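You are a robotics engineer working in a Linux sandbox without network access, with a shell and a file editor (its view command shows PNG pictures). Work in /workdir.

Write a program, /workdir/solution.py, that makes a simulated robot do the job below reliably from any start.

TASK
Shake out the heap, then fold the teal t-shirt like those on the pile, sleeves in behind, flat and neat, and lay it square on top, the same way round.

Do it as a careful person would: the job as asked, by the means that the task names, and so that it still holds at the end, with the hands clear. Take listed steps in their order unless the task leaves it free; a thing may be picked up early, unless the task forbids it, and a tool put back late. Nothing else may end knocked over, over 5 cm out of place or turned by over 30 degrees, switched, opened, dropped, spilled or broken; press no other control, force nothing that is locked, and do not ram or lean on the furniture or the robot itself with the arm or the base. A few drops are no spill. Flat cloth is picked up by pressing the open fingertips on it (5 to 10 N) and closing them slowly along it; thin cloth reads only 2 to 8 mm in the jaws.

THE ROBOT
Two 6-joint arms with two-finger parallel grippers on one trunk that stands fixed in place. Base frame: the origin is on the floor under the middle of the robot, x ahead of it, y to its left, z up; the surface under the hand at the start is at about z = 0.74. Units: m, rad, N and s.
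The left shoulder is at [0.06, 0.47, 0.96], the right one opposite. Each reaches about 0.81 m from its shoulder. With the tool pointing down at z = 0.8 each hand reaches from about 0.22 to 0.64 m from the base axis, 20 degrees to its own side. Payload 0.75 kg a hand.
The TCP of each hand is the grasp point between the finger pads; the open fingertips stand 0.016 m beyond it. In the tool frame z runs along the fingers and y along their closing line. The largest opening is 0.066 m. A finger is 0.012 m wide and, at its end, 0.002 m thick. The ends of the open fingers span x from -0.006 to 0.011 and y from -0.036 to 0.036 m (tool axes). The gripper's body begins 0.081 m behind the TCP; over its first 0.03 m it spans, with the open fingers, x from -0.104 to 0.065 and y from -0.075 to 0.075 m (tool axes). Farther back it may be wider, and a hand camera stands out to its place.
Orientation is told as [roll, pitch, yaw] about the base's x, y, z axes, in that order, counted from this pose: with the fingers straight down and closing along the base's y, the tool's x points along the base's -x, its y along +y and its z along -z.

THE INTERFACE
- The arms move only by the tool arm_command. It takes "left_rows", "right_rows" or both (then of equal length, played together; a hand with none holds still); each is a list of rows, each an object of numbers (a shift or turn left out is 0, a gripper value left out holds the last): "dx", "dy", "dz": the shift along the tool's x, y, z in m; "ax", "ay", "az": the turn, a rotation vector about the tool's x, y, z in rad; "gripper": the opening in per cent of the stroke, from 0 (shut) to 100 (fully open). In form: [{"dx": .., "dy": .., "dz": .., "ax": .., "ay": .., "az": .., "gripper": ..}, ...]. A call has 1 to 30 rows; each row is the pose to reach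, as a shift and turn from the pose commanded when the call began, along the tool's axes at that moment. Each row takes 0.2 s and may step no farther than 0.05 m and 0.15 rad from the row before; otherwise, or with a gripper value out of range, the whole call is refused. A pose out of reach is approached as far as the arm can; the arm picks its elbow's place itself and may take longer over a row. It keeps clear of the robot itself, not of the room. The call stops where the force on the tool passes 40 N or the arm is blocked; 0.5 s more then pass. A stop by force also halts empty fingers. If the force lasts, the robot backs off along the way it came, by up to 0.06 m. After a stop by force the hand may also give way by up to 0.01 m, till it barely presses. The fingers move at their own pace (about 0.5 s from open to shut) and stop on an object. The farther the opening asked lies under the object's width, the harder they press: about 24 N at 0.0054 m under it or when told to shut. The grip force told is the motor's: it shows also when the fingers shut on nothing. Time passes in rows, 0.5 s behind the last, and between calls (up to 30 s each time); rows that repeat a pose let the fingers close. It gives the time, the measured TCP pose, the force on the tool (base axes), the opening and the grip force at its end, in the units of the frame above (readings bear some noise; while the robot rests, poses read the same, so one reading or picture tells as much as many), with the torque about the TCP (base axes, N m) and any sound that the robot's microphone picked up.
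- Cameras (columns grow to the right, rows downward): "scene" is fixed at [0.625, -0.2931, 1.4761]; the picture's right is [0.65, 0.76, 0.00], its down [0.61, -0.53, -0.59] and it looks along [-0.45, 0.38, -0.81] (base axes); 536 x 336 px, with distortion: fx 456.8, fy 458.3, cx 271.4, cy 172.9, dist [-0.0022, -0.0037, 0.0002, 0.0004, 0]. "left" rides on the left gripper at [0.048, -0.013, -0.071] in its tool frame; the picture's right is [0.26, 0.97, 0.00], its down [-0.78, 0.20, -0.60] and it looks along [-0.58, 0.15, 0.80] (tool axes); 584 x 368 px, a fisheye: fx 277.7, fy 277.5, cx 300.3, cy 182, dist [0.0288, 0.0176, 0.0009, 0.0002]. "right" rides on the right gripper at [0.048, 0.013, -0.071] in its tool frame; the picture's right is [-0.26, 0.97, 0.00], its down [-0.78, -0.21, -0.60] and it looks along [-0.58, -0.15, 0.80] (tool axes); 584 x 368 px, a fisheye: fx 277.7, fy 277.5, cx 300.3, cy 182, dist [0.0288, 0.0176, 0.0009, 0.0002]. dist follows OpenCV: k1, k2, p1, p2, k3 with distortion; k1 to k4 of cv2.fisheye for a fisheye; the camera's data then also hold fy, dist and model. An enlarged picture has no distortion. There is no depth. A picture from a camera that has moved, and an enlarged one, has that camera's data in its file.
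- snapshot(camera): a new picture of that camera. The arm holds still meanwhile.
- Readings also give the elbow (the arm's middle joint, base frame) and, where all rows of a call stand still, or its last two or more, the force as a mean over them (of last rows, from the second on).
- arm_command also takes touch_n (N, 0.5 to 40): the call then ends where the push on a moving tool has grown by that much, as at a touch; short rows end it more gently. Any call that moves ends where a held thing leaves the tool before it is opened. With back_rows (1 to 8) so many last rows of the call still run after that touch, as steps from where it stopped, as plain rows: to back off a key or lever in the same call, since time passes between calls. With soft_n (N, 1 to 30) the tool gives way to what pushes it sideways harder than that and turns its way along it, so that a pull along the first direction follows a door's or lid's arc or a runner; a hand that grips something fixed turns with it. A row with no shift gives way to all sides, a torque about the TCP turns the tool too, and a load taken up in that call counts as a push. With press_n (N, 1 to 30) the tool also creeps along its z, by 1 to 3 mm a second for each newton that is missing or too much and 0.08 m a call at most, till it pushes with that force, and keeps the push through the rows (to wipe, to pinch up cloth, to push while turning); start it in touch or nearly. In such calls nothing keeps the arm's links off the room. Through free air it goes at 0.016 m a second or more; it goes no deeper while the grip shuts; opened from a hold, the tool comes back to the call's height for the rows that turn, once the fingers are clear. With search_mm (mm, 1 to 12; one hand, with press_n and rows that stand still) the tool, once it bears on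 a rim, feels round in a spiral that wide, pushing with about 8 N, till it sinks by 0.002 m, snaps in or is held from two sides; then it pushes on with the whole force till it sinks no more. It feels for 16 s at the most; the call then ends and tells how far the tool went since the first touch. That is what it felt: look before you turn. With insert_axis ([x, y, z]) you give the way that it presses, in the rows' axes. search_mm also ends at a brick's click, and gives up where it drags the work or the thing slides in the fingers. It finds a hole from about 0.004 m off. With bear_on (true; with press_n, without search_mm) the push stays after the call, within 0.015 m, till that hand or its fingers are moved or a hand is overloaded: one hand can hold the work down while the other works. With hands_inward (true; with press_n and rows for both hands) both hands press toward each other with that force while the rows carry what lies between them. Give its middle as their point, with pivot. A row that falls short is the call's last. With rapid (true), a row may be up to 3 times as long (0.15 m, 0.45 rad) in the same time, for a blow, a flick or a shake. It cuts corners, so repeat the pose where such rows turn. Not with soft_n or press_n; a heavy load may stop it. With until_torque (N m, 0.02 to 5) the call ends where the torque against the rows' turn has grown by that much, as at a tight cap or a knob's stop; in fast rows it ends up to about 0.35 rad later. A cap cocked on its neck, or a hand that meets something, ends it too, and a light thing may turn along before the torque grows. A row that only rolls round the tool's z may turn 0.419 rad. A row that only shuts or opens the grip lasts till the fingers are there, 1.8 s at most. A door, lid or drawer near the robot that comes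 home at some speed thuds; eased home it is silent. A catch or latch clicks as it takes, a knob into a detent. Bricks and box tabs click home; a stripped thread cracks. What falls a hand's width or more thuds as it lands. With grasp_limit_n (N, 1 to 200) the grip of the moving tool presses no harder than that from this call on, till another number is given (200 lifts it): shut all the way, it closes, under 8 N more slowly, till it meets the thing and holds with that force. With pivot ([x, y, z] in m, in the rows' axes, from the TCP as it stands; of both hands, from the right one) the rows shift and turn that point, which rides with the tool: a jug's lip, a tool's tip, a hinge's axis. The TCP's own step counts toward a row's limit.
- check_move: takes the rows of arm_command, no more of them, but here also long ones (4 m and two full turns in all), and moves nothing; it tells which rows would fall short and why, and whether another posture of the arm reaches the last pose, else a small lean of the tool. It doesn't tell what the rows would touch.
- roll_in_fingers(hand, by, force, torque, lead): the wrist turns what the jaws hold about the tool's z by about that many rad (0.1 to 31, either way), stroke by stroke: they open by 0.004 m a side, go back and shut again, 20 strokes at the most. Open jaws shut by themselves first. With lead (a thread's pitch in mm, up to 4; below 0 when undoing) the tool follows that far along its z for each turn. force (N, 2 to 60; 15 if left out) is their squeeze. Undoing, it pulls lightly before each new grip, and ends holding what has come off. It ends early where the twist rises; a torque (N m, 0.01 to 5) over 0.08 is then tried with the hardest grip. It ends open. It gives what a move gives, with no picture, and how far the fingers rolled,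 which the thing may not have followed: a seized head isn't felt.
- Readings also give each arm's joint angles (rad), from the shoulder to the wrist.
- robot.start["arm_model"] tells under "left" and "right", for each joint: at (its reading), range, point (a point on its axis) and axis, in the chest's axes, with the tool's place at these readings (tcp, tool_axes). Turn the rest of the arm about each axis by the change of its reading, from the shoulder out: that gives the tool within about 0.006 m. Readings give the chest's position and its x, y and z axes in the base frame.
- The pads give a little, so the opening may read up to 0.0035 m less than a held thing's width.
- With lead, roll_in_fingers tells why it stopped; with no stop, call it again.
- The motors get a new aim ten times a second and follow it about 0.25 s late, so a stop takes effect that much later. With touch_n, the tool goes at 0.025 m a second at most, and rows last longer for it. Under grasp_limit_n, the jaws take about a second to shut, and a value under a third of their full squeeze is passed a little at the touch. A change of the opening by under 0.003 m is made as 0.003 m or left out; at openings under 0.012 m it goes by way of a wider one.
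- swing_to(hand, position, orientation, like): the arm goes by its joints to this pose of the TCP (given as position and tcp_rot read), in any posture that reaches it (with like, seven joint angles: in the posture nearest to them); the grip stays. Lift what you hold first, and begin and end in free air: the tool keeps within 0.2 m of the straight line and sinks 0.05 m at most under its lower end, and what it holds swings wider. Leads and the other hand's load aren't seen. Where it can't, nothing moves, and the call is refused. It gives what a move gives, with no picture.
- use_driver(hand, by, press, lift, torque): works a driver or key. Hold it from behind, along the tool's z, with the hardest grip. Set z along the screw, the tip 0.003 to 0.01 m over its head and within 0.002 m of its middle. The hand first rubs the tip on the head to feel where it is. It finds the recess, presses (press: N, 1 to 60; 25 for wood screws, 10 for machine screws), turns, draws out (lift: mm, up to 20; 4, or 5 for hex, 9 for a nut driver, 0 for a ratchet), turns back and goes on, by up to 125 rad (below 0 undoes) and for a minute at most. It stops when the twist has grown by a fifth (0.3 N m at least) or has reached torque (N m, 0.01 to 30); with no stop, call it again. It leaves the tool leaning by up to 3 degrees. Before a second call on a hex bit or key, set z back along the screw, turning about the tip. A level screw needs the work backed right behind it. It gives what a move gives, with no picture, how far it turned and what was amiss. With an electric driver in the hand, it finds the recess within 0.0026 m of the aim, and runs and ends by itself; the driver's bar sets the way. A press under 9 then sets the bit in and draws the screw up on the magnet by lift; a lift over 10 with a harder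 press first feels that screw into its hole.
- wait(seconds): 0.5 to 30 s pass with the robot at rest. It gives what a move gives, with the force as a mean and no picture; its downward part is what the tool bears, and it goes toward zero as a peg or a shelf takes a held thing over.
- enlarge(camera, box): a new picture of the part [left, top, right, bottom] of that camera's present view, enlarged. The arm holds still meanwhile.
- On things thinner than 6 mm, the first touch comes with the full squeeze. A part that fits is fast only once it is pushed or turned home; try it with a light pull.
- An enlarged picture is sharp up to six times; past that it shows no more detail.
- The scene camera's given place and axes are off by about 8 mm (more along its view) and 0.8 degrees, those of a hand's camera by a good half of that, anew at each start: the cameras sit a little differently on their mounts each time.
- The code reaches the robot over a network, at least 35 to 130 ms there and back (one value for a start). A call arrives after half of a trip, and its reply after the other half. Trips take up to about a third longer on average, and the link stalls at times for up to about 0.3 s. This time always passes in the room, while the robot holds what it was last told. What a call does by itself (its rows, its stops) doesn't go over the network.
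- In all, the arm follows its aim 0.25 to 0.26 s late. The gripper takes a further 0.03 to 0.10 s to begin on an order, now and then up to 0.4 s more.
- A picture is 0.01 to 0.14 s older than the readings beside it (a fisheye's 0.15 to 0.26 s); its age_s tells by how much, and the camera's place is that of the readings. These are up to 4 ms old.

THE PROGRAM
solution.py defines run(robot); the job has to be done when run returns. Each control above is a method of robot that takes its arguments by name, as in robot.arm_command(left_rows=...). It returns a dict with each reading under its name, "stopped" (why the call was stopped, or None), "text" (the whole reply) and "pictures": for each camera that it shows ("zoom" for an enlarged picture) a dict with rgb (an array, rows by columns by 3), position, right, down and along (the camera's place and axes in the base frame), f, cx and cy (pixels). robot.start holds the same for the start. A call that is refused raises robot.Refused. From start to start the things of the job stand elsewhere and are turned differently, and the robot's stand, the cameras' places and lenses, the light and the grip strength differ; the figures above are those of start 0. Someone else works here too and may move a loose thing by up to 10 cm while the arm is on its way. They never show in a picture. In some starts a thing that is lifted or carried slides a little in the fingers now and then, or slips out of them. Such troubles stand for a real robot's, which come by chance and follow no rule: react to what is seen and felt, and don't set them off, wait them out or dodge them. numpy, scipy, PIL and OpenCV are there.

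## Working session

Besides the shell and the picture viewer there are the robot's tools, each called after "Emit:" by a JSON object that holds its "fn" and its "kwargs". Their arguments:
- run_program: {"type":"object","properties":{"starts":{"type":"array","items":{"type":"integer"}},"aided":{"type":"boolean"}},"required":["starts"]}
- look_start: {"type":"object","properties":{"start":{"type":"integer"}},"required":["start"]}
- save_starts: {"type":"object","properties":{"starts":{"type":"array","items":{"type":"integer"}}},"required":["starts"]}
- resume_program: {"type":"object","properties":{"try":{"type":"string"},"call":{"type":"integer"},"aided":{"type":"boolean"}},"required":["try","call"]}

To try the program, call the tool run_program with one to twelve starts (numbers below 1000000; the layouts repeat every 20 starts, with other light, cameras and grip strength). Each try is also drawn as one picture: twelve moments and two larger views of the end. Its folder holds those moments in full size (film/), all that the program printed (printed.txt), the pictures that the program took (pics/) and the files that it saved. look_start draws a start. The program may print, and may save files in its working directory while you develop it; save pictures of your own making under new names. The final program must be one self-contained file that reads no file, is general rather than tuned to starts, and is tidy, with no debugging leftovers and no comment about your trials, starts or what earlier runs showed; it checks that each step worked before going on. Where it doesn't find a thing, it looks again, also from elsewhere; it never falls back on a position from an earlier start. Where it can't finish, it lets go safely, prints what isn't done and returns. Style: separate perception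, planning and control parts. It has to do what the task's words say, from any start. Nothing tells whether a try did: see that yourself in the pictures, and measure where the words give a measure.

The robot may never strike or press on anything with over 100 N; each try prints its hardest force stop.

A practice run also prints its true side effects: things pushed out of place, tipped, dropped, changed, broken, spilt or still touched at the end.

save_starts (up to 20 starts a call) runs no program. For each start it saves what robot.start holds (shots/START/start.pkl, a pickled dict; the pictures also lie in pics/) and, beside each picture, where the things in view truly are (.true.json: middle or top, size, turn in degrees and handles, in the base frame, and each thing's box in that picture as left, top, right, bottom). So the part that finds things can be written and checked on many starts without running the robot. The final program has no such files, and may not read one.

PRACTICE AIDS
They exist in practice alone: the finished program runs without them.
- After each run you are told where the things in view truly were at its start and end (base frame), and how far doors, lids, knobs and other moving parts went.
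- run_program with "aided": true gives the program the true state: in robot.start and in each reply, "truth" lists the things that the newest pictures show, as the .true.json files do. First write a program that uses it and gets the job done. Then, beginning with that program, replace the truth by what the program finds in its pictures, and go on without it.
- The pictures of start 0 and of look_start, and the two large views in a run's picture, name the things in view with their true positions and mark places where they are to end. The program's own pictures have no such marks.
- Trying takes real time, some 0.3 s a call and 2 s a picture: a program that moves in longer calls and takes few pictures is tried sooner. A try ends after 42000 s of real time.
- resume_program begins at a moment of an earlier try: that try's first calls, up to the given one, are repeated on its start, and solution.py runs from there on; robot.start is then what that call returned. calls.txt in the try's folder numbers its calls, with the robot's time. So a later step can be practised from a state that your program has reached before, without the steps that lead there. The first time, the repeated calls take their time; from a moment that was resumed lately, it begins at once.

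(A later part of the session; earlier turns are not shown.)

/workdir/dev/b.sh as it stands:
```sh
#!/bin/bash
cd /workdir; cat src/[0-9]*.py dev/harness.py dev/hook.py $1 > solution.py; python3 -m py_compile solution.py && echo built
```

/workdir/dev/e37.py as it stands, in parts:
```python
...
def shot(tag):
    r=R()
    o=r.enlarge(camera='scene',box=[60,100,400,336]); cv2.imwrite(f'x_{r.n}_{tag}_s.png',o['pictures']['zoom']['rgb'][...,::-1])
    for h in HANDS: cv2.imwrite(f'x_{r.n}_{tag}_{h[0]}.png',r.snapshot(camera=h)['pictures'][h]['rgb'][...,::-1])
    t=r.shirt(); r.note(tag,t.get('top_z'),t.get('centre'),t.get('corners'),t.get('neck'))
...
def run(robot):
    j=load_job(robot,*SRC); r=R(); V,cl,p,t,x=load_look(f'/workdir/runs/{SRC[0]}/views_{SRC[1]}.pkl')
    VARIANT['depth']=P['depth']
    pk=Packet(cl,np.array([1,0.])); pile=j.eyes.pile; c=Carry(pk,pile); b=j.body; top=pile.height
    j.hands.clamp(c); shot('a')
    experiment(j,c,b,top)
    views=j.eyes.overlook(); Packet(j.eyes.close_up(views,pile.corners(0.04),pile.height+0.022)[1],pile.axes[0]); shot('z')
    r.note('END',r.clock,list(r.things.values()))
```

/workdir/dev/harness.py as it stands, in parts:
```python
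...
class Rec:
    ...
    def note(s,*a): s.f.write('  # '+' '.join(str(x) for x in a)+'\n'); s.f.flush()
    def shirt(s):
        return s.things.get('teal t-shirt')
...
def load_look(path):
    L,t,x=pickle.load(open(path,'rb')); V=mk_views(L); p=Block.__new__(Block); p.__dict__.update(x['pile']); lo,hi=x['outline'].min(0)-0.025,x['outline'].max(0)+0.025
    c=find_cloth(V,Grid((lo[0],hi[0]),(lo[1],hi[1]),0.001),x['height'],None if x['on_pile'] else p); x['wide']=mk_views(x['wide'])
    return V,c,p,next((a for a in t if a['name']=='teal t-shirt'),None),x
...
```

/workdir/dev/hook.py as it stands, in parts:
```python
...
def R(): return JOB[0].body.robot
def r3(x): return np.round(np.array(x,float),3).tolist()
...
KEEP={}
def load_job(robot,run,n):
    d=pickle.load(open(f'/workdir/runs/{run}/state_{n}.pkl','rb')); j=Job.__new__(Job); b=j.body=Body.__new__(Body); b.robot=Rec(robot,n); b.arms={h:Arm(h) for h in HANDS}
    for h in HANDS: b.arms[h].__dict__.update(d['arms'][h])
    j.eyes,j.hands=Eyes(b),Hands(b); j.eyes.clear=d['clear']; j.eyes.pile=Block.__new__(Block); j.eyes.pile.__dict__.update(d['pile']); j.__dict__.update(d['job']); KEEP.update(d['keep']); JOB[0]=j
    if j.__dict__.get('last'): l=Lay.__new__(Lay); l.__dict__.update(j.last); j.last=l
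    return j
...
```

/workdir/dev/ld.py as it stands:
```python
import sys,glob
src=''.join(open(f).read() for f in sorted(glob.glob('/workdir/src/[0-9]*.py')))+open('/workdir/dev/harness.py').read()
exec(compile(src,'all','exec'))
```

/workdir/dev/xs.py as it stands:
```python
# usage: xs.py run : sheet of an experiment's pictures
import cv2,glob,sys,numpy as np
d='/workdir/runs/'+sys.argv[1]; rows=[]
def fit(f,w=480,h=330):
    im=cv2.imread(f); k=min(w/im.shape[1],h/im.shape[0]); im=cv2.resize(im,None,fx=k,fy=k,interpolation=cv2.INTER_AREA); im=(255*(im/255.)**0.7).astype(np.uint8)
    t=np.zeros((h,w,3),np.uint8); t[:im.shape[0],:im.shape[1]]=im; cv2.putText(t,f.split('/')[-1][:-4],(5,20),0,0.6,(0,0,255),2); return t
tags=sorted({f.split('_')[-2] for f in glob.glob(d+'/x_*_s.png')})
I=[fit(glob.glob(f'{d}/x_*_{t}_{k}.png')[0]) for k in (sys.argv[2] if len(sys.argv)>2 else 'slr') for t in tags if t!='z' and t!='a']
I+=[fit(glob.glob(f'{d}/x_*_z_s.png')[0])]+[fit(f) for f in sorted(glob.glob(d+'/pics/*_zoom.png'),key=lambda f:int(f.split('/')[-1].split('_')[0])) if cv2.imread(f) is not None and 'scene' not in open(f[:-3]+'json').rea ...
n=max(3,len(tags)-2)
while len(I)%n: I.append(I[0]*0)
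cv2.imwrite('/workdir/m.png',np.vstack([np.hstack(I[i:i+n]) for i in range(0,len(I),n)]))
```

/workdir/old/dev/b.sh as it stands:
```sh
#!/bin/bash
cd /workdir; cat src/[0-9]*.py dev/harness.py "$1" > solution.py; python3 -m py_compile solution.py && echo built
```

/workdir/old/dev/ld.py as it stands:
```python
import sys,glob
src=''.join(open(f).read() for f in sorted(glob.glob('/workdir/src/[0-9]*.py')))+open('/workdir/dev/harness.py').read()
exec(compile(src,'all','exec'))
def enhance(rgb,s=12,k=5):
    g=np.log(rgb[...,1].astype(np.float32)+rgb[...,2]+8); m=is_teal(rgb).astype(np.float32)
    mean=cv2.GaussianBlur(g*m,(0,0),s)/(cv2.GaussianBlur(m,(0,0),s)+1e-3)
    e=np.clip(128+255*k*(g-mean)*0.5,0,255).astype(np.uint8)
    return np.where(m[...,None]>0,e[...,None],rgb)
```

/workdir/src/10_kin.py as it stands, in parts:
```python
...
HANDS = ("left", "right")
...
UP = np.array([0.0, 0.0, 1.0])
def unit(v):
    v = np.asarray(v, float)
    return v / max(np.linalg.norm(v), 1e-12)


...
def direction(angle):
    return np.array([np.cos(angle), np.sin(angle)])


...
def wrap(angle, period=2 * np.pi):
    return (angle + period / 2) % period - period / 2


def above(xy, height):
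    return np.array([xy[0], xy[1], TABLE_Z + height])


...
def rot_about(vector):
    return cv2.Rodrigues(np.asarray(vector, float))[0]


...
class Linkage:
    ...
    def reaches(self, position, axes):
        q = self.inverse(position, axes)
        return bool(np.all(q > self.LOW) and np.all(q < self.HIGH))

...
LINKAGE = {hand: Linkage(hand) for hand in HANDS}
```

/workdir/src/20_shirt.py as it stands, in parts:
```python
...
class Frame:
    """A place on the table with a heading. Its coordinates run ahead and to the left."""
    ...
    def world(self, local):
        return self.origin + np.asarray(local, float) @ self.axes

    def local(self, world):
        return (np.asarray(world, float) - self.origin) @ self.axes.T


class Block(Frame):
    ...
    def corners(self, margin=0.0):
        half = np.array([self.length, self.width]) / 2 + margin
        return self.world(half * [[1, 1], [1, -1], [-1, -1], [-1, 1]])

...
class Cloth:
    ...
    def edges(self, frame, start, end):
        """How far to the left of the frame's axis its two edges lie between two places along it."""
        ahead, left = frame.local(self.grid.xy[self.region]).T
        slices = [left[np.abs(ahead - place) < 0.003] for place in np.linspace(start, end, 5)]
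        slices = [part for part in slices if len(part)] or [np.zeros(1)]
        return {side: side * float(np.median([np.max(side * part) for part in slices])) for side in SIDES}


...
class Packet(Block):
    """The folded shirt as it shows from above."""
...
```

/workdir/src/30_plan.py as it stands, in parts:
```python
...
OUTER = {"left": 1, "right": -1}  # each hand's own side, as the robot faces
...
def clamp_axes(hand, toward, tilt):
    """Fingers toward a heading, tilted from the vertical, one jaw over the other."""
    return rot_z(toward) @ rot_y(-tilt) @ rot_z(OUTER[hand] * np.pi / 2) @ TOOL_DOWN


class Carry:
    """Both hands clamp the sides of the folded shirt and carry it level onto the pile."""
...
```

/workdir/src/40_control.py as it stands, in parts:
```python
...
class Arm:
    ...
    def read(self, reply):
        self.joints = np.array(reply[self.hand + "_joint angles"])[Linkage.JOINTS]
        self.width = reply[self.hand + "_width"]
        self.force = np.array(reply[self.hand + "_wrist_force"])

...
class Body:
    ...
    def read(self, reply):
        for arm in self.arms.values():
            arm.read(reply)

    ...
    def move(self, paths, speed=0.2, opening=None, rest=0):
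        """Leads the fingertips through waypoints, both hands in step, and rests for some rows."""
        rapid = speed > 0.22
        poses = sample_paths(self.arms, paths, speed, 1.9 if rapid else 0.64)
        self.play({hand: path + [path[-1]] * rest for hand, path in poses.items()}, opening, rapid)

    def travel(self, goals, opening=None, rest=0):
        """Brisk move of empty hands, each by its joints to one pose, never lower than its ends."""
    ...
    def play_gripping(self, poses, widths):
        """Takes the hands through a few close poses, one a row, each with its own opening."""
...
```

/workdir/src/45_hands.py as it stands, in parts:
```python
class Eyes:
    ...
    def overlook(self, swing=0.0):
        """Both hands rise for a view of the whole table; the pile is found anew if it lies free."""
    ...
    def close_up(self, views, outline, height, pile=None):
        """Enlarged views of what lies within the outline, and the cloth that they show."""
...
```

View /workdir/m.png

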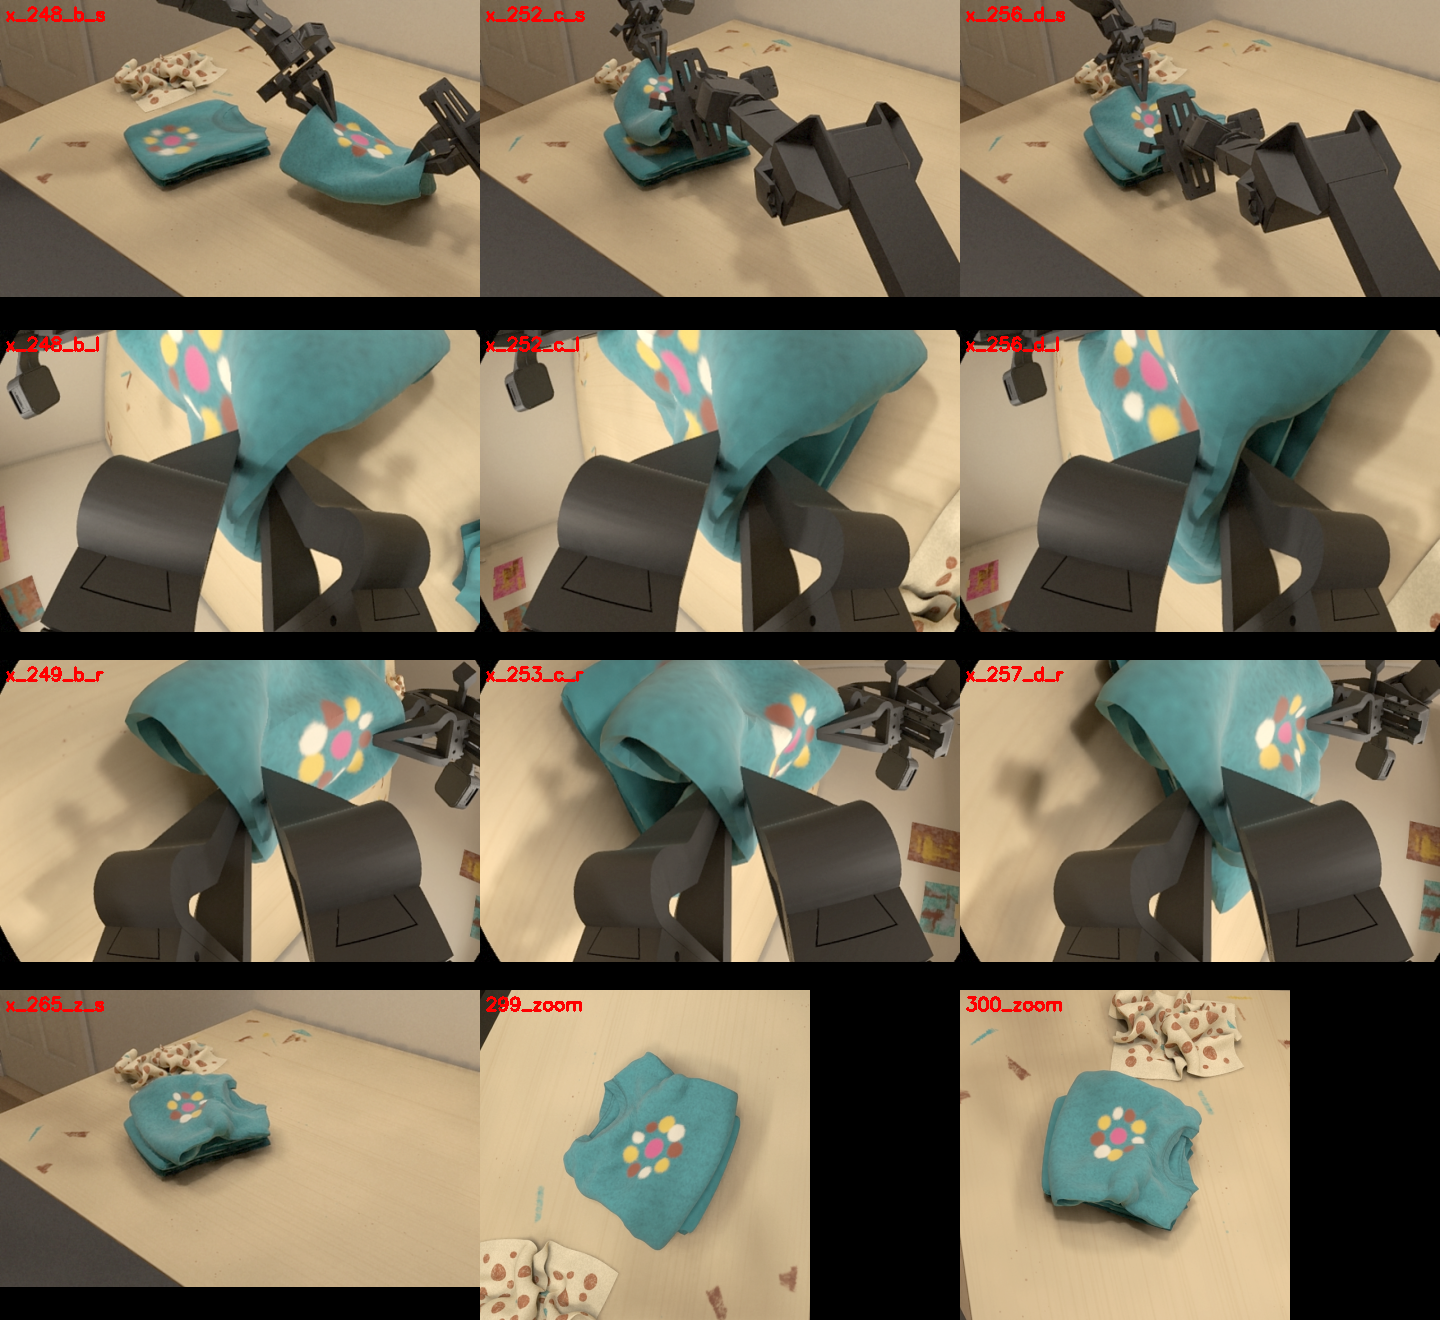

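```bash
cd /workdir && cat > dev/e38.py <<'EOF'
import glob
exec(open('/workdir/dev/p38.py').read())
def shot(tag):
    r=R()
    o=r.enlarge(camera='scene',box=[60,100,400,336]); cv2.imwrite(f'x_{r.n}_{tag}_s.png',o['pictures']['zoom']['rgb'][...,::-1])
    for h in HANDS: cv2.imwrite(f'x_{r.n}_{tag}_{h[0]}.png',r.snapshot(camera=h)['pictures'][h]['rgb'][...,::-1])
    t=r.shirt(); p=[x for k,x in r.things.items() if k.startswith('folded') and x['centre'][2]>0.76]
    F=Frame(p[0]['centre'][:2],np.radians(p[0]['yaw']+90)) if p and t['centre'][1]>0.12 else KEEP['pk']
    loc=lambda q:r3([*F.local(q[:2]),q[2]])
    r.note(tag,t.get('top_z'),loc(t.get('centre')),[loc(q) for q in t.get('corners')],'neck',loc(t.get('neck')))
class C2:
    def __init__(s,pk,pile):
        s.packet,s.pile=pk,pile; s.toward={'left':-np.pi/2,'right':P['toward']}
        s.edges={h:np.array([P['ahead'],pk.cloth.edges(pk,P['ahead']-0.015,P['ahead']+0.015)[OUTER[h]]]) for h in HANDS}
        s.first_tilt={'left':P['tl'],'right':P['tr']}; s.top=pile.height+0.01
    jaws=Carry.jaws
    def pose(s,h,share,fwd,height,roll=0.0,tilt=None,inward=0.0):
        shift=s.pile.world([P['aim'],0])-s.packet.origin
        f=Frame(s.packet.origin+share*shift,s.packet.angle+share*wrap(s.pile.angle-s.packet.angle))
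        held=s.edges[h]+direction(s.toward[h])*P['depth']+[fwd,-OUTER[h]*(inward+P['slack'])]
        return above(f.world(held),height),rot_about(-roll*np.append(f.axes[1],0))@clamp_axes(h,f.angle+s.toward[h],tilt or s.first_tilt[h])
def clamp2(j,c):
    b=j.body; wide=0.06
    b.travel({h:c.jaws(h,-0.02,0.07,wide) for h in HANDS},{h:wide for h in HANDS})
    b.move({h:[c.jaws(h,i,-0.002,wide) for i in (-0.02,P['first'])] for h in HANDS},0.1)
    W=[0.048,0.036,0.028,0.02,0.012,0.0]
    b.play_gripping({h:[c.jaws(h,max(P['first'],P['depth']-P['nosweep']*(max(w,0.006)-0.006)*np.cos(c.first_tilt[h])),-0.001,max(w,0.008)) for w in W] for h in HANDS},W)
    R().note('clamped',[a.width for a in b.arms.values()])
def run(robot):
    j=load_job(robot,*SRC); r=R(); V,cl,p,t,x=load_look(f'/workdir/runs/{SRC[0]}/views_{SRC[1]}.pkl')
    pk=KEEP['pk']=Packet(cl,np.array([1,0.])); pile=j.eyes.pile; c=C2(pk,pile); b=j.body; r.note('P',P)
    experiment(j,c,b,c.top)
    del KEEP['pk']; views=j.eyes.overlook(); Packet(j.eyes.close_up(views,pile.corners(0.04),pile.height+0.022)[1],pile.axes[0]); KEEP['pk']=pile; shot('z')
    r.note('END',r.clock,[(x['centre'],x.get('yaw')) for x in r.things.values()])
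def withdraw(c,b):
    out={}
    for h in HANDS:
        tip,axes=b.arms[h].goal; back=-unit(axes[:,2]*[1,1,0])
        out[h]=[(tip+back*run+UP*rise,axes) for run,rise in ((0,0.004),(0.002,0.005),(0.04,0.015),(0.08,0.07))]
    b.move(out,0.08,{h:0.04 for h in HANDS})
EOF
cat > dev/p38.py <<'EOF'
SRC=('036_start22',240)
P=dict(ahead=-0.055,toward=1.5,tl=0.66,tr=0.78,depth=0.024,first=0.004,nosweep=1.0,slack=0.002,aim=0.0)
def experiment(j,c,b,top):
    clamp2(j,c); shot('a')
    b.move({h:[c.pose(h,0,0.005,0.035,0.1),c.pose(h,0,0.03,0.1,0.3,1.0),c.pose(h,0.03,0.05,top+0.135,0.3,1.1)] for h in HANDS},0.15,rest=1); shot('b')
    b.move({h:[c.pose(h,s,0.05+0.03*s,top+0.135,0.3,1.1) for s in (0.3,0.65,1.0)] for h in HANDS},0.15,rest=2); shot('c')
    b.move({h:[c.pose(h,1,0.08,top+0.11,0.3,1.1),c.pose(h,1,0.05,top+0.08,0.25,1.1),c.pose(h,1,0.02,top+0.04,0.1,1.0),c.pose(h,1,0,top+0.012,0,1.0)] for h in HANDS},0.1,rest=1); shot('d')
    withdraw(c,b)
EOF
sed -i "s/and 'scene' not in open(f\[:-3\]+'json').read()\]/]/" dev/xs.py; dev/b.sh dev/e38.py
```

```text
built
```

Emit:
{"fn": "resume_program", "kwargs": {"try": "036_start22", "call": 240, "aided": true}}

```text
start 22: the program ran to its end; ended at 367 s after 27 calls; force stops 0; side effects: none; picture: runs/038_start22/film.png
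truly, at the start (base frame, m): teal t-shirt middle [0.455, -0.054, 0.771], its own corners (two of the hem, then the upper outer ends) [[0.464, -0.014, 0.741], [0.483, -0.064, 0.742], [0.467, -0.174, 0.741], [0.399, -0.017, 0.741]], the middle of its top edge [0.455, -0.078, 0.783], 20% lying open; folded teal t-shirt middle [0.479, 0.263, 0.771], turned -107.0 degrees; folded teal t-shirt middle [0.489, 0.264, 0.75], turned -109.0 degrees
truly, at the end (base frame, m): teal t-shirt middle [0.473, 0.265, 0.798], its own corners (two of the hem, then the upper outer ends) [[0.523, 0.316, 0.79], [0.514, 0.206, 0.793], [0.481, 0.193, 0.8], [0.529, 0.314, 0.797]], the middle of its top edge [0.585, 0.237, 0.786], 32% lying open
```

```bash
cd /workdir; grep '#' runs/038_start22/log.txt | cut -c1-250; python3 dev/xs.py 038_start22
```

```text
  # PACKET [0.561, -0.039, 8.695, 0.235, 0.197] fill 0.983 out 0.017 print 0.001 overhang 0.321
  # P {'ahead': -0.055, 'toward': 1.5, 'tl': 0.66, 'tr': 0.78, 'depth': 0.024, 'first': 0.004, 'nosweep': 1.0, 'slack': 0.002, 'aim': 0.0}
  # clamped [0.0062, 0.0047]
  # a 0.777 [-0.015, -0.003, 0.753] [[-0.11, 0.102, 0.764], [-0.096, -0.114, 0.75], [0.098, -0.102, 0.759], [0.107, 0.081, 0.754]] neck [0.113, -0.002, 0.747]
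  # b 0.933 [0.001, 0.009, 0.87] [[-0.071, 0.113, 0.9], [-0.055, -0.104, 0.907], [0.05, -0.112, 0.81], [0.043, 0.124, 0.79]] neck [0.04, 0.009, 0.77]
  # c 0.94 [0.042, 0.002, 0.874] [[-0.01, -0.11, 0.91], [0.096, -0.117, 0.817], [0.087, 0.12, 0.8], [-0.031, 0.102, 0.906]] neck [0.108, 0.005, 0.784]
  # d 0.827 [-0.008, 0.001, 0.798] [[-0.082, -0.111, 0.799], [0.09, -0.12, 0.779], [0.085, 0.105, 0.766], [-0.095, 0.108, 0.794]] neck [0.109, 0.006, 0.786]
  # LOOK 264 area 0.0443 pile [0.485, 0.264, -17.023, 0.21, 0.172, 0.032] truth [0.32, 0.829, [0.585, 0.237, 0.786]] [([0.479, 0.263], -107.0), ([0.489, 0.264], -109.0)] rss 167
  # PACKET [0.491, 0.26, -19.624, 0.221, 0.215] fill 0.935 out 0.013 print 0.013 overhang 0.028
  # z 0.829 [-0.006, 0.0, 0.798] [[-0.086, -0.113, 0.794], [0.092, -0.119, 0.777], [0.085, 0.105, 0.766], [-0.096, 0.111, 0.796]] neck [0.109, 0.006, 0.786]
  # END 366.6 [([0.473, 0.265, 0.798], None), ([0.479, 0.263, 0.771], -107.0), ([0.489, 0.264, 0.75], -109.0)]
```

View /workdir/m.png

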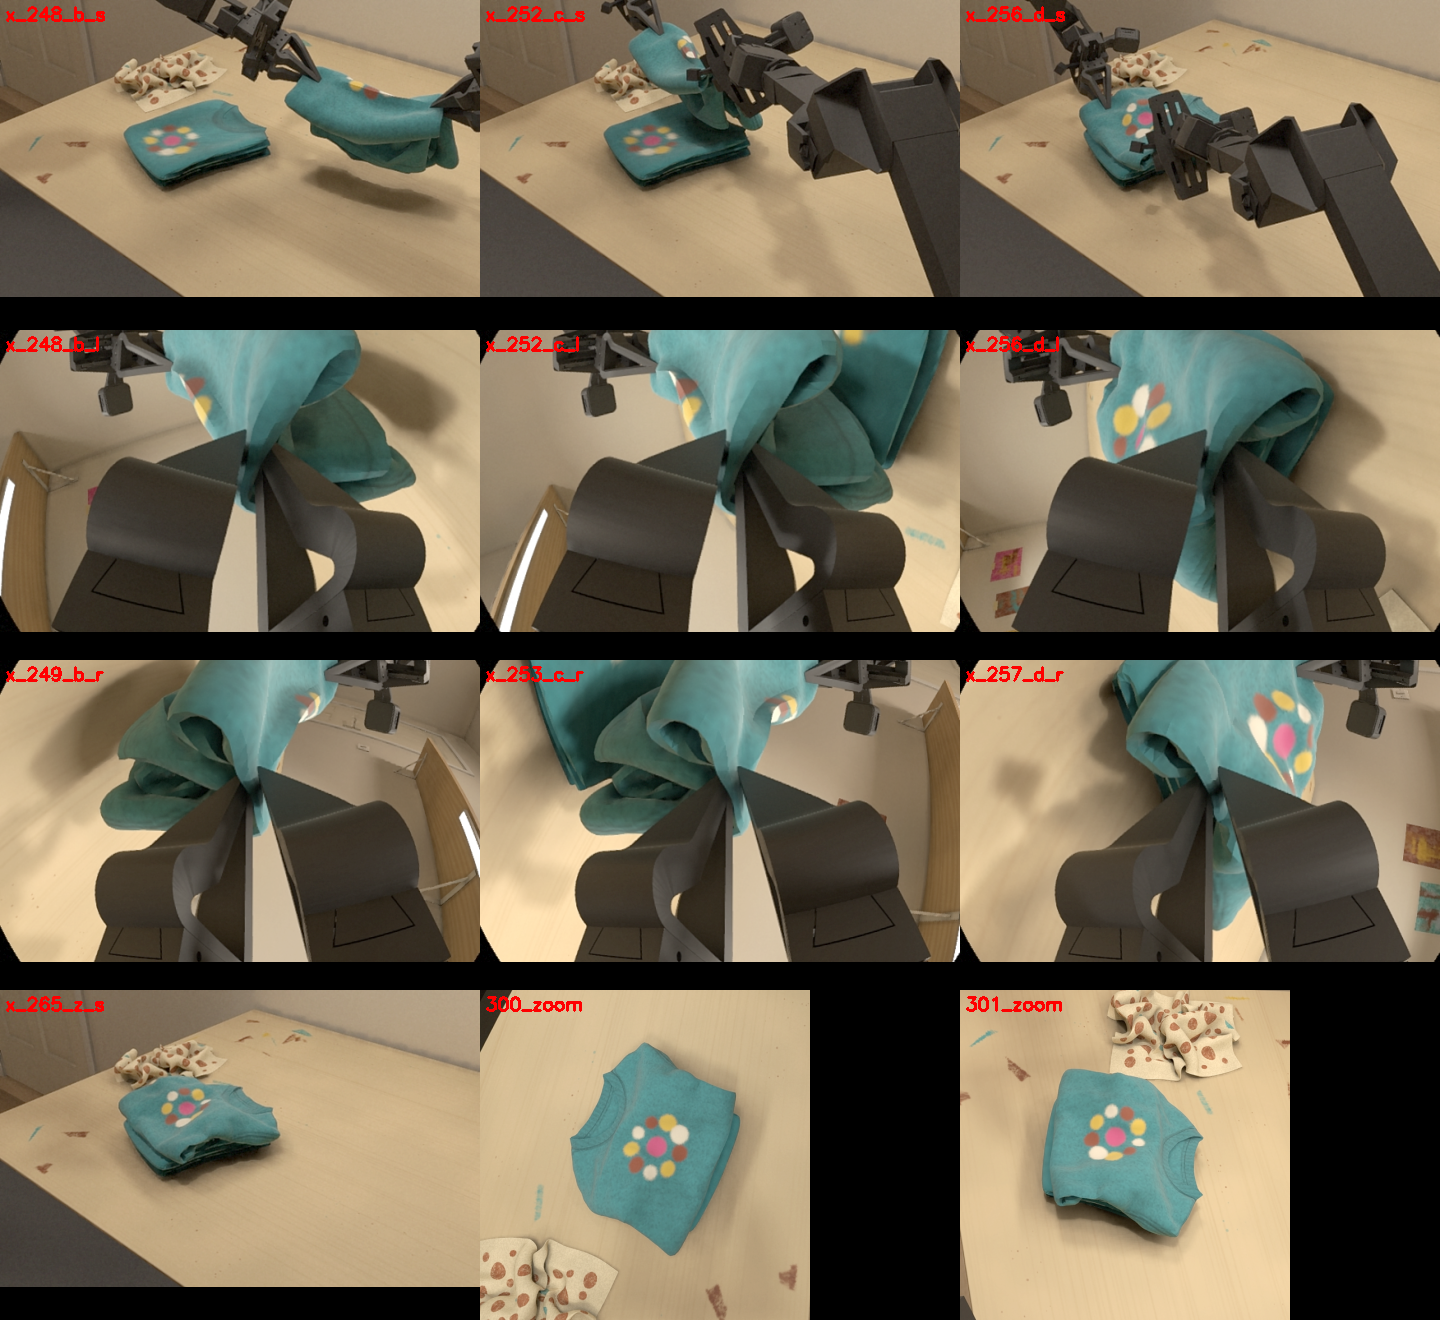

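```bash
cd /workdir && cat > dev/p38.py <<'EOF'
SRC=('036_start22',240)
P=dict(ahead=0.04,toward=1.4,tl=0.66,tr=0.78,depth=0.026,first=0.004,nosweep=1.0,slack=0.003,aim=0.0)
def experiment(j,c,b,top):
    clamp2(j,c); shot('a')
    b.move({h:[c.pose(h,0,-0.005,0.035,0.2),c.pose(h,0,-0.04,0.1,0.5,1.0),c.pose(h,0.03,-0.07,top+0.15,0.7,1.2)] for h in HANDS},0.15,rest=1); shot('b')
    b.move({h:[c.pose(h,s,-0.07-0.035*s,top+0.15,0.7,1.2) for s in (0.3,0.65,1.0)] for h in HANDS},0.15,rest=2); shot('c')
    b.move({h:[c.pose(h,1,-0.105,top+0.125,0.7,1.2),c.pose(h,1,-0.06,top+0.09,0.6,1.2),c.pose(h,1,-0.02,top+0.05,0.4,1.15),c.pose(h,1,0,top+0.025,0.3,1.1),c.pose(h,1,0,top+0.012,0,1.05)] for h in HANDS},0.1,rest=1); shot('d')
    withdraw(c,b)
EOF
dev/b.sh dev/e38.py; cat src/10_kin.py | sed -n 60,152p
```

```text
built


def rot_about(vector):
    return cv2.Rodrigues(np.asarray(vector, float))[0]


def rot_vector(matrix):
    return Rotation.from_matrix(matrix).as_rotvec()


def tool_axes(yaw, lean=0.0):
    """Fingers down, leaning toward the heading yaw, closing level and across it."""
    return rot_z(yaw) @ rot_y(-lean) @ TOOL_DOWN


class Linkage:
    """Kinematics of one arm. A pose is the place of the fingertips and the tool axes."""

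    UPPER, CRANK, FOREARM, HAND = 0.3, 0.06, 0.3, 0.1997 + TIP
    JOINTS = [0, 1, 3, 4, 5, 6]  # the readings that belong to real joints
    LOW = np.array([-2.9, -1.7, 0.5, -2.6, 0.12, -2.95])
    HIGH = np.array([2.9, 1.19, 3.0, 2.6, 2.08, 2.95])

    def __init__(self, hand):
        self.sense = -1.0 if hand == "left" else 1.0
        self.shoulder = np.array([0.06, -0.47 * self.sense, 0.96])

    def frames(self, q):
        """Elbow, wrist, fingertips and tool axes at the joint angles q."""
        upper = rot_z(self.sense * q[0]) @ rot_y(q[1])
        elbow = self.shoulder + upper @ [self.CRANK, 0, self.UPPER]
        fore = upper @ rot_y(q[2])
        wrist = elbow + fore[:, 2] * self.FOREARM
        axes = fore @ rot_z(self.sense * q[3]) @ rot_y(q[4]) @ rot_z(self.sense * q[5])
        return elbow, wrist, wrist + axes[:, 2] * self.HAND, axes

    def forward(self, q):
        return self.frames(q)[2:]

    def inverse(self, position, axes):
        w = position - axes[:, 2] * self.HAND - self.shoulder
        upper, crank = np.hypot(self.UPPER, self.CRANK), np.arctan2(self.CRANK, self.UPPER)
        cosine = (w @ w - upper ** 2 - self.FOREARM ** 2) / (2 * upper * self.FOREARM)
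        bend = np.arccos(np.clip(cosine, -1, 1))
        rise = np.arctan2(np.hypot(w[0], w[1]), w[2]) - np.arctan2(
            self.FOREARM * np.sin(bend), upper + self.FOREARM * np.cos(bend))
        yaw = heading(w)
        m = (rot_z(yaw) @ rot_y(rise + bend)).T @ axes
        return np.array([self.sense * yaw, rise - crank, bend + crank,
                         self.sense * np.arctan2(m[1, 2], m[0, 2]),
                         np.arccos(np.clip(m[2, 2], -1, 1)),
                         self.sense * np.arctan2(m[2, 1], -m[2, 0])])

    def reaches(self, position, axes):
        q = self.inverse(position, axes)
        return bool(np.all(q > self.LOW) and np.all(q < self.HIGH))

    def lean_to_reach(self, position, axes):
        """The tool axes, leaned away from the shoulder just as far as the position needs."""
        least_bend = self.LOW[2] + np.interp(position[2] - TABLE_Z, [0.1, 0.3], [0.0, 0.35])

        def stretched(candidate):
            q = self.inverse(position, candidate)
            return q[2] < least_bend or q[1] > self.HIGH[1] or q[4] > self.HIGH[4]

        if not stretched(axes):
            return axes
        outward = unit(position - self.shoulder)
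        turn = unit(np.cross(axes[:, 2], outward)) * np.arccos(axes[:, 2] @ outward)
        low, high = 0.0, next((share for share in np.arange(0.1, 0.95, 0.1)
                               if not stretched(rot_about(turn * share) @ axes)), 0.7)
        for _ in range(8):
            middle = (low + high) / 2
            low, high = (middle, high) if stretched(rot_about(turn * middle) @ axes) else (low, middle)
        return rot_about(turn * high) @ axes

    def give(self, point):
        """How far the fingertips at this point of the table yield to each newton from below."""
        return 0.0042 * float(np.sum((point - self.shoulder[:2]) ** 2))

    def sag(self, q):
        """How far the soft shoulder and elbow yield to the weight of the arm."""
        elbow, wrist, tip, _ = self.frames(q)
        outward = np.append(direction(self.sense * q[0]), 0)
        levers = np.array([(self.shoulder + elbow) / 2, (elbow + wrist) / 2,
                           wrist + 0.417 * (tip - wrist)]) @ outward
        weights = np.array([7.8, 5.9, 7.4])
        at_shoulder = weights @ (levers - self.shoulder @ outward)
        at_elbow = weights[1:] @ (levers[1:] - elbow @ outward)
        return np.array([0, 0.0034 * at_shoulder, 0.0022 * at_elbow, 0, 0, 0])


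LINKAGE = {hand: Linkage(hand) for hand in HANDS}
```

Emit:
{"fn": "resume_program", "kwargs": {"try": "036_start22", "call": 240, "aided": true}}

```text
start 22: the program crashed; ended at 357 s after 11 calls; force stops 0; side effects: none; picture: runs/039_start22/film.png
truly, at the start (base frame, m): teal t-shirt middle [0.455, -0.054, 0.771], its own corners (two of the hem, then the upper outer ends) [[0.464, -0.014, 0.741], [0.483, -0.064, 0.742], [0.467, -0.174, 0.741], [0.399, -0.017, 0.741]], the middle of its top edge [0.455, -0.078, 0.783], 20% lying open; folded teal t-shirt middle [0.479, 0.263, 0.771], turned -107.0 degrees; folded teal t-shirt middle [0.489, 0.264, 0.75], turned -109.0 degrees
truly, at the end (base frame, m): teal t-shirt middle [0.54, -0.042, 0.755], its own corners (two of the hem, then the upper outer ends) [[0.577, 0.013, 0.755], [0.589, -0.062, 0.758], [0.572, -0.096, 0.749], [0.578, 0.01, 0.759]], the middle of its top edge [0.664, -0.032, 0.743], 33% lying open; folded teal t-shirt middle [0.479, 0.263, 0.771], turned -107.0 degrees; folded teal t-shirt middle [0.489, 0.264, 0.75], turned -109.0 degrees; spotted cloth middle [0.632, 0.521, 0.755], its own corners [[0.768, 0.591, 0.741], [0.553, 0.601, 0.741], [0.505, 0.443, 0.741], [0.748, 0.453, 0.742]], 38% lying open
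Traceback (most recent call last):
  File "solution.py", line 1855, in run
    experiment(j,c,b,c.top)
    ~~~~~~~~~~^^^^^^^^^^^^^
  File "<string>", line 6, in experiment
  File "solution.py", line 1290, in move
    self.play({hand: path + [path[-1]] * rest for hand, path in poses.items()}, opening, rapid)
    ~~~~~~~~~^^^^^^^^^^^^^^^^^^^^^^^^^^^^^^^^^^^^^^^^^^^^^^^^^^^^^^^^^^^^^^^^^^^^^^^^^^^^^^^^^^
  File "solution.py", line 1284, in play
    raise Trouble("an arm was stopped on its way")
<run_path>.Trouble: an arm was stopped on its way
```

```bash
cd /workdir && cut -c1-420 runs/039_start22/log.txt; python3 - <<'EOF'
import cv2,glob,numpy as np
I=[cv2.resize(cv2.imread(f),(640,420)) for f in sorted(glob.glob('/workdir/runs/039_start22/x_*_[slr].png'))]
while len(I)%3: I.append(I[0]*0)
cv2.imwrite('/workdir/m.png',(255*(np.vstack([np.hstack(I[i:i+3]) for i in range(0,len(I),3)])/255.)**0.7).astype(np.uint8))
EOF
```

```text
  # PACKET [0.561, -0.039, 8.695, 0.235, 0.197] fill 0.983 out 0.017 print 0.001 overhang 0.321
  # P {'ahead': 0.04, 'toward': 1.4, 'tl': 0.66, 'tr': 0.78, 'depth': 0.026, 'first': 0.004, 'nosweep': 1.0, 'slack': 0.003, 'aim': 0.0}
241 arm_command t=349.1 real=1 rapid=True | l n=7 [0.5864, 0.0742, 0.86] F=[-4.0, 3.2, 0.5] w=0.0597 | r n=7 [0.6169, -0.1505, 0.8549] F=[-4.4, -2.0, 1.0] w=0.0601 
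242 arm_command t=350.7 real=3  | l n=5 [0.5918, 0.049, 0.7884] F=[-4.5, 2.7, 1.5] w=0.0597 | r n=5 [0.6177, -0.1213, 0.7806] F=[-2.0, -0.3, 0.3] w=0.0601 
243 arm_command t=351.9 real=8  | l n=6 [0.5932, 0.0572, 0.7829] F=[-4.0, 1.3, 0.6] w=0.0285 | r n=6 [0.6178, -0.1332, 0.7713] F=[-1.4, -0.3, 0.9] w=0.0277 right hand out of reach, approached as far as the arm can: row 3 (row 3: joint 2 at its end (1 is at the shoulder); short by 0.008 m and 0.0 rad)
  # clamped [0.0285, 0.0277]
244 enlarge t=351.9 real=1 camera=scene box=[60, 100, 400, 336] 1.41 times; it has an f, cx and cy of its own
245 snapshot t=351.9 real=1 camera=left 
246 snapshot t=351.9 real=1 camera=right 
  # a 0.779 [-0.016, 0.0, 0.754] [[-0.119, 0.112, 0.756], [-0.105, -0.114, 0.754], [0.096, -0.1, 0.76], [0.107, 0.083, 0.753]] neck [0.115, 0.001, 0.746]
247 arm_command t=354.7 real=18  | l n=10 [0.5285, 0.0594, 0.9419] F=[2.9, -2.0, -1.3] w=0.0285 | r n=10 [0.5431, -0.1239, 0.9391] F=[2.6, 1.7, -1.2] w=0.0277 
248 enlarge t=354.7 real=0 camera=scene box=[60, 100, 400, 336] 1.41 times; it has an f, cx and cy of its own
249 snapshot t=354.7 real=1 camera=left 
250 snapshot t=354.7 real=1 camera=right 
  # b 0.795 [-0.021, 0.0, 0.755] [[-0.121, 0.112, 0.753], [-0.111, -0.113, 0.748], [0.071, -0.102, 0.745], [0.086, 0.096, 0.745]] neck [0.103, -0.009, 0.743]
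251 arm_command t=357.4 real=1  | l n=14 [0.4673, 0.2904, 0.9551] F=[2.1, 0.3, -0.9] w=0.0285 | r n=14 [0.4427, 0.1088, 0.9464] F=[-1.5, -2.2, 0.5] w=0.0277 right hand out of reach, approached as far as the arm can: row 9 (row 9: joint 4 at its end (1 is at the shoulder); short by 0.01 m and 0.017 rad)
```

View /workdir/m.png

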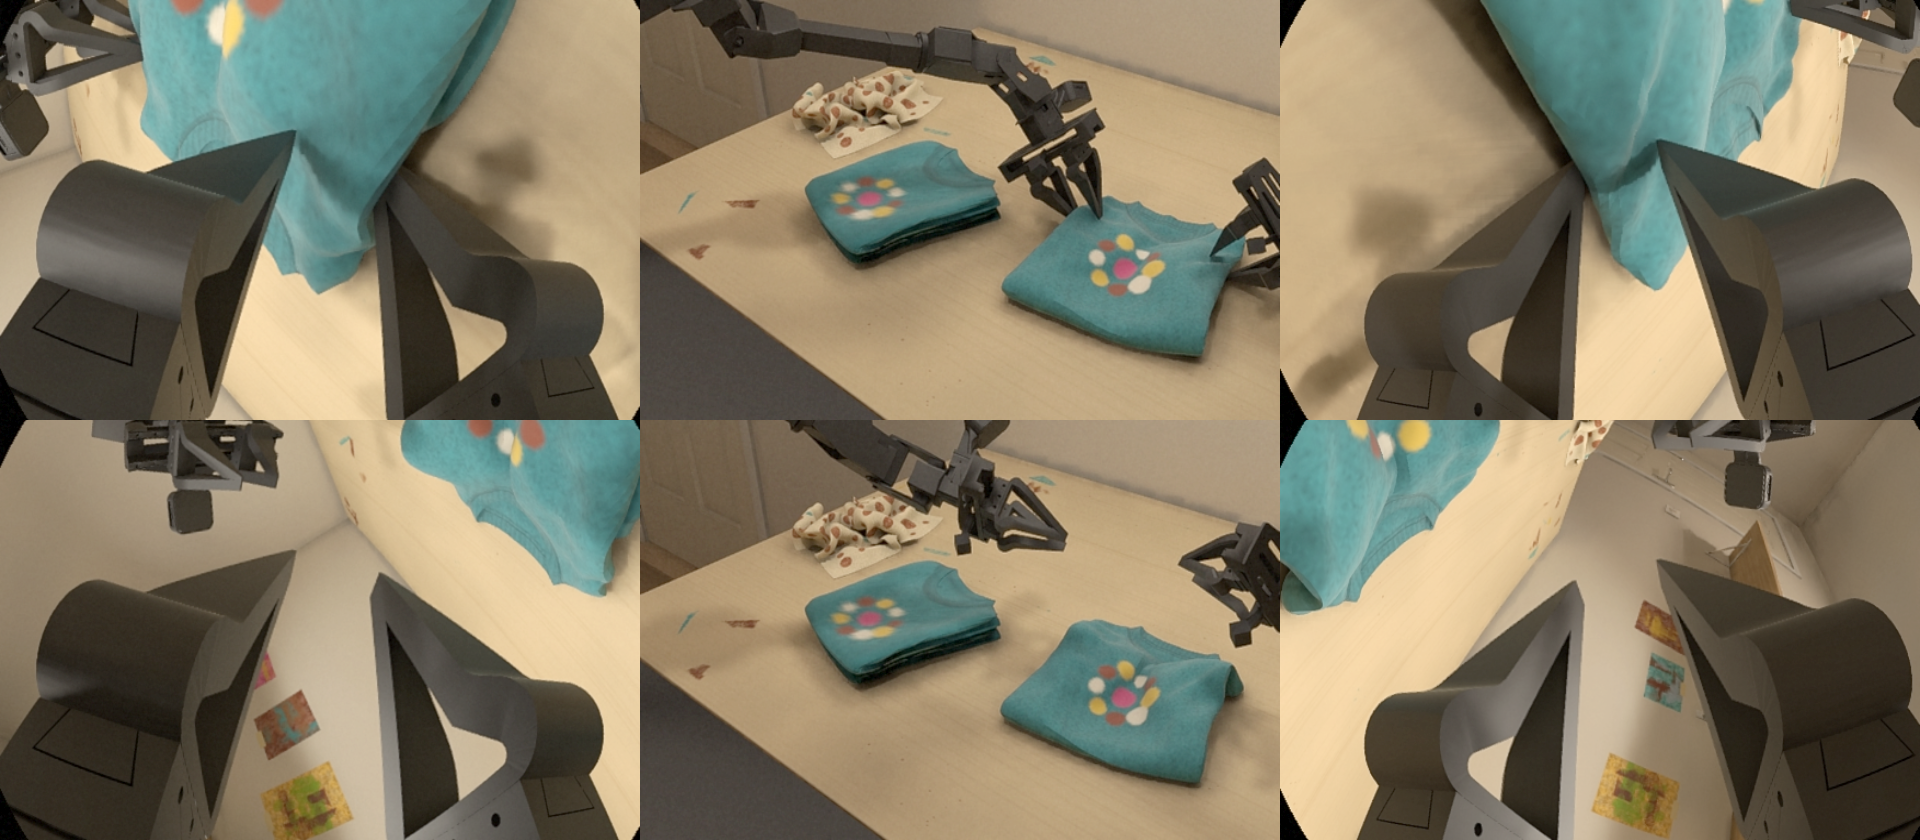

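```bash
cd /workdir && cat dev/mock.py | head -30; python3 - <<'EOF'
exec(open('dev/ld.py').read())
L=LINKAGE['right']
def far(head,z,tilt,off):
    r=0
    for d in np.arange(0.5,0.86,0.002):
        p=np.append(L.shoulder[:2]+d*direction(head),z)
        if L.reaches(p,clamp_axes('right',head+off,tilt)): r=d
    return round(r,3)
for z in (0.74,0.795,0.83,0.9,0.95):
    print(z)
    for tilt in (0.6,0.8,1.0,1.15,1.3): print('  ',tilt,[far(0.95,z,tilt,o) for o in (0,0.2,0.4,0.6,0.8,1.0)])
EOF
```

```text
exec(open('/workdir/dev/ld.py').read())
PILES=[]
for s in range(20):
    for cam in ('scene','left'):
        P=[x for x in json.load(open(glob.glob(f'/workdir/shots/{s}/pics/*{cam}*.true.json')[0]))['things'] if x['name'].startswith('folded')]
        if P: break
    p=max(P,key=lambda x:x['centre'][2]); a=np.radians(p['yaw']+90); PILES.append(Block(np.array(p['centre'][:2])-0.004*direction(a),a,0.213,0.176,0.036))
class Mock:
    Refused=RuntimeError
    def __init__(s):
        s.cmd={h:LINKAGE[h].forward(Eyes.OVERLOOK[h]) for h in HANDS}; s.w={h:0.066 for h in HANDS}; s.bad=[]; s.t=0; s.start=s.reply(); s.tag=''
    def true(s,h):
        q=LINKAGE[h].inverse(*s.cmd[h]); return q+LINKAGE[h].sag(q)
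    def reply(s):
        o={'stopped':None,'text':''}
        for h in HANDS:
            o[h+'_joint angles']=np.insert(s.true(h),2,0); o[h+'_width']=max(s.w[h],0.005); o[h+'_wrist_force']=[0,0,max(0,(0.742-LINKAGE[h].forward(s.true(h))[0][2])/LINKAGE[h].give(s.cmd[h][0][:2]))]
        return o
    def arm_command(s,**k):
        H=[h for h in HANDS if h+'_rows' in k]; o=dict(s.cmd); n=len(k[H[0]+'_rows']); s.t+=0.2*n+0.6
        for i in range(2 if 'touch_n' in k else n):
            for h in H:
                r=k[h+'_rows'][i]; p,R=o[h]; R2=R@rot_about([r.get(a,0.) for a in('ax','ay','az')]); q0=s.true(h)
                s.cmd[h]=(p-TIP*R[:,2]+R@[r.get(a,0.) for a in('dx','dy','dz')]+TIP*R2[:,2],R2)
                if 'gripper' in r: s.w[h]=r['gripper']*STROKE/100
                q=LINKAGE[h].inverse(*s.cmd[h]); miss=np.linalg.norm(LINKAGE[h].forward(q)[0]-s.cmd[h][0])
                if miss>0.002 or np.any(q<Linkage.LOW-[0.2,0,0.3,0.1,0.1,0.1]) or np.any(q>Linkage.HIGH+0.06): s.bad.append((s.tag,h,'reach',s.cmd[h][0].round(3),q.round(2),round(miss,3)))
                if np.abs(s.true(h)-q0).max()>(0.9 if k.get('rapid') else 0.5): s.bad.append((s.tag,h,'jump',s.cmd[h][0].round(3),(s.true(h)-q0).round(2)))
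            F={h:LINKAGE[h].frames(s.true(h)) for h in HANDS}
            S={h:np.vstack([np.linspace(F[h][0],F[h][1],8),np.linspace(F[h][1],F[h][2]-0.1*F[h][3][:,2],4)]) for h in HANDS}
0.74
   0.6 [np.float64(0.706), np.float64(0.702), np.float64(0.694), np.float64(0.68), np.float64(0.662), np.float64(0.64)]
   0.8 [np.float64(0.728), np.float64(0.724), np.float64(0.712), np.float64(0.694), np.float64(0.67), np.float64(0.64)]
   1.0 [0, np.float64(0.73), np.float64(0.716), np.float64(0.694), np.float64(0.666), np.float64(0.63)]
   1.15 [0, np.float64(0.726), np.float64(0.71), np.float64(0.684), np.float64(0.652), np.float64(0.614)]
   1.3 [0, 0, np.float64(0.69), np.float64(0.664), np.float64(0.628), np.float64(0.586)]
0.795
   0.6 [np.float64(0.718), np.float64(0.716), np.float64(0.708), np.float64(0.694), np.float64(0.676), np.float64(0.654)]
   0.8 [np.float64(0.746), np.float64(0.742), np.float64(0.73), np.float64(0.712), np.float64(0.688), np.float64(0.66)]
   1.0 [np.float64(0.762), np.float64(0.758), np.float64(0.744), np.float64(0.722), np.float64(0.692), np.float64(0.658)]
   1.15 [0, np.float64(0.76), np.float64(0.746), np.float64(0.72), np.float64(0.688), np.float64(0.65)]
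   1.3 [0, np.float64(0.754), np.float64(0.738), np.float64(0.71), np.float64(0.676), np.float64(0.636)]
0.83
   0.6 [np.float64(0.718), np.float64(0.714), np.float64(0.706), np.float64(0.692), np.float64(0.674), np.float64(0.654)]
   0.8 [np.float64(0.752), np.float64(0.748), np.float64(0.738), np.float64(0.718), np.float64(0.696), np.float64(0.666)]
   1.0 [np.float64(0.774), np.float64(0.768), np.float64(0.754), np.float64(0.732), np.float64(0.704), np.float64(0.67)]
   1.15 [0, np.float64(0.776), np.float64(0.76), np.float64(0.736), np.float64(0.704), np.float64(0.666)]
   1.3 [0, np.float64(0.774), np.float64(0.756), np.float64(0.73), np.float64(0.696), np.float64(0.656)]
0.9
   0.6 [np.float64(0.708), np.float64(0.706), np.float64(0.696), np.float64(0.682), np.float64(0.664), np.float64(0.644)]
   0.8 [np.float64(0.746), np.float64(0.742), np.float64(0.73), np.float64(0.712), np.float64(0.688), np.float64(0.66)]
   1.0 [np.float64(0.776), np.float64(0.772), np.float64(0.758), np.float64(0.736), np.float64(0.708), np.float64(0.674)]
   1.15 [np.float64(0.794), np.float64(0.79), np.float64(0.774), np.float64(0.75), np.float64(0.718), np.float64(0.68)]
   1.3 [0, np.float64(0.796), np.float64(0.78), np.float64(0.754), np.float64(0.72), np.float64(0.68)]
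0.95
   0.6 [np.float64(0.696), np.float64(0.692), np.float64(0.684), np.float64(0.67), np.float64(0.652), np.float64(0.63)]
   0.8 [np.float64(0.736), np.float64(0.732), np.float64(0.72), np.float64(0.702), np.float64(0.678), np.float64(0.65)]
   1.0 [np.float64(0.77), np.float64(0.766), np.float64(0.752), np.float64(0.73), np.float64(0.7), np.float64(0.666)]
   1.15 [np.float64(0.79), np.float64(0.784), np.float64(0.77), np.float64(0.744), np.float64(0.714), np.float64(0.676)]
   1.3 [np.float64(0.804), np.float64(0.798), np.float64(0.782), np.float64(0.756), np.float64(0.722), np.float64(0.682)]
```

```bash
cd /workdir && python3 - <<'EOF'
s=open('dev/e38.py').read()
s=s.replace("s.edges={h:np.array([P['ahead'],pk.cloth.edges(pk,P['ahead']-0.015,P['ahead']+0.015)[OUTER[h]]]) for h in HANDS}","s.edges={h:np.array([a,pk.cloth.edges(pk,a-0.015,a+0.015)[OUTER[h]]]) for h,a in zip(HANDS,P['ahead'])}")
s=s.replace("def clamp2(j,c):","def clamp2(j,c,HANDS=HANDS):").replace("def withdraw(c,b):","def withdraw(c,b,HANDS=HANDS):")
s=s.replace("f=Frame(s.packet.origin+share*shift,s.packet.angle+share*wrap(s.pile.angle-s.packet.angle))","f=s.frame(share)")
s=s.replace("    jaws=Carry.jaws\n","""    jaws=Carry.jaws
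    def frame(s,u):
        end=s.pile.world([P['aim'],P.get('aim_left',0)]); mid=end-s.pile.axes[1]*P.get('stage',0.17)
        return Frame((1-u)**2*s.packet.origin+2*u*(1-u)*mid+u*u*end,s.packet.angle+min(1,u/0.6)*wrap(s.pile.angle-s.packet.angle))
    def over(s,u,left):
        return s.pile.local(s.frame(u).world([0,left]))[1]+0.095
""")
open('dev/e38.py','w').write(s)
EOF
cat > dev/p38.py <<'EOF'
SRC=('036_start22',240)
P=dict(ahead=(-0.015,-0.04),toward=1.4,tl=0.66,tr=0.78,depth=0.026,first=0.004,nosweep=1.0,slack=0.002,aim=0.0,up=0.05)
def experiment(j,c,b,top):
    clamp2(j,c); shot('a')
    def wp(h,u):
        o=c.over(u,0.1*OUTER[h])
        if h=='left': z=min(np.interp(u,[0,0.06],[0.02,top+P['up']]),np.interp(o,[0.035,0.075],[top+P['up'],top+0.012])); t=np.interp(u,[0,0.1],[P['tl'],0.95])
        else: z=np.interp(o,[-0.1,-0.05],[0.008,top+0.014]); t=np.interp(u,[0,0.6],[P['tr'],1.0])
        return c.pose(h,u,0,z,0,t)
    U=np.linspace(0,1,26); O=[c.over(u,0.1) for u in U]; k1=np.searchsorted(O,0.02); k2=np.searchsorted(O,0.1)
    for tag,us in (('b',U[:k1]),('c',U[k1:k2]),('d',U[k2:])):
        b.move({h:[wp(h,u) for u in us] for h in HANDS},0.1,rest=1); shot(tag)
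    withdraw(c,b)
EOF
dev/b.sh dev/e38.py
```

```text
built
```

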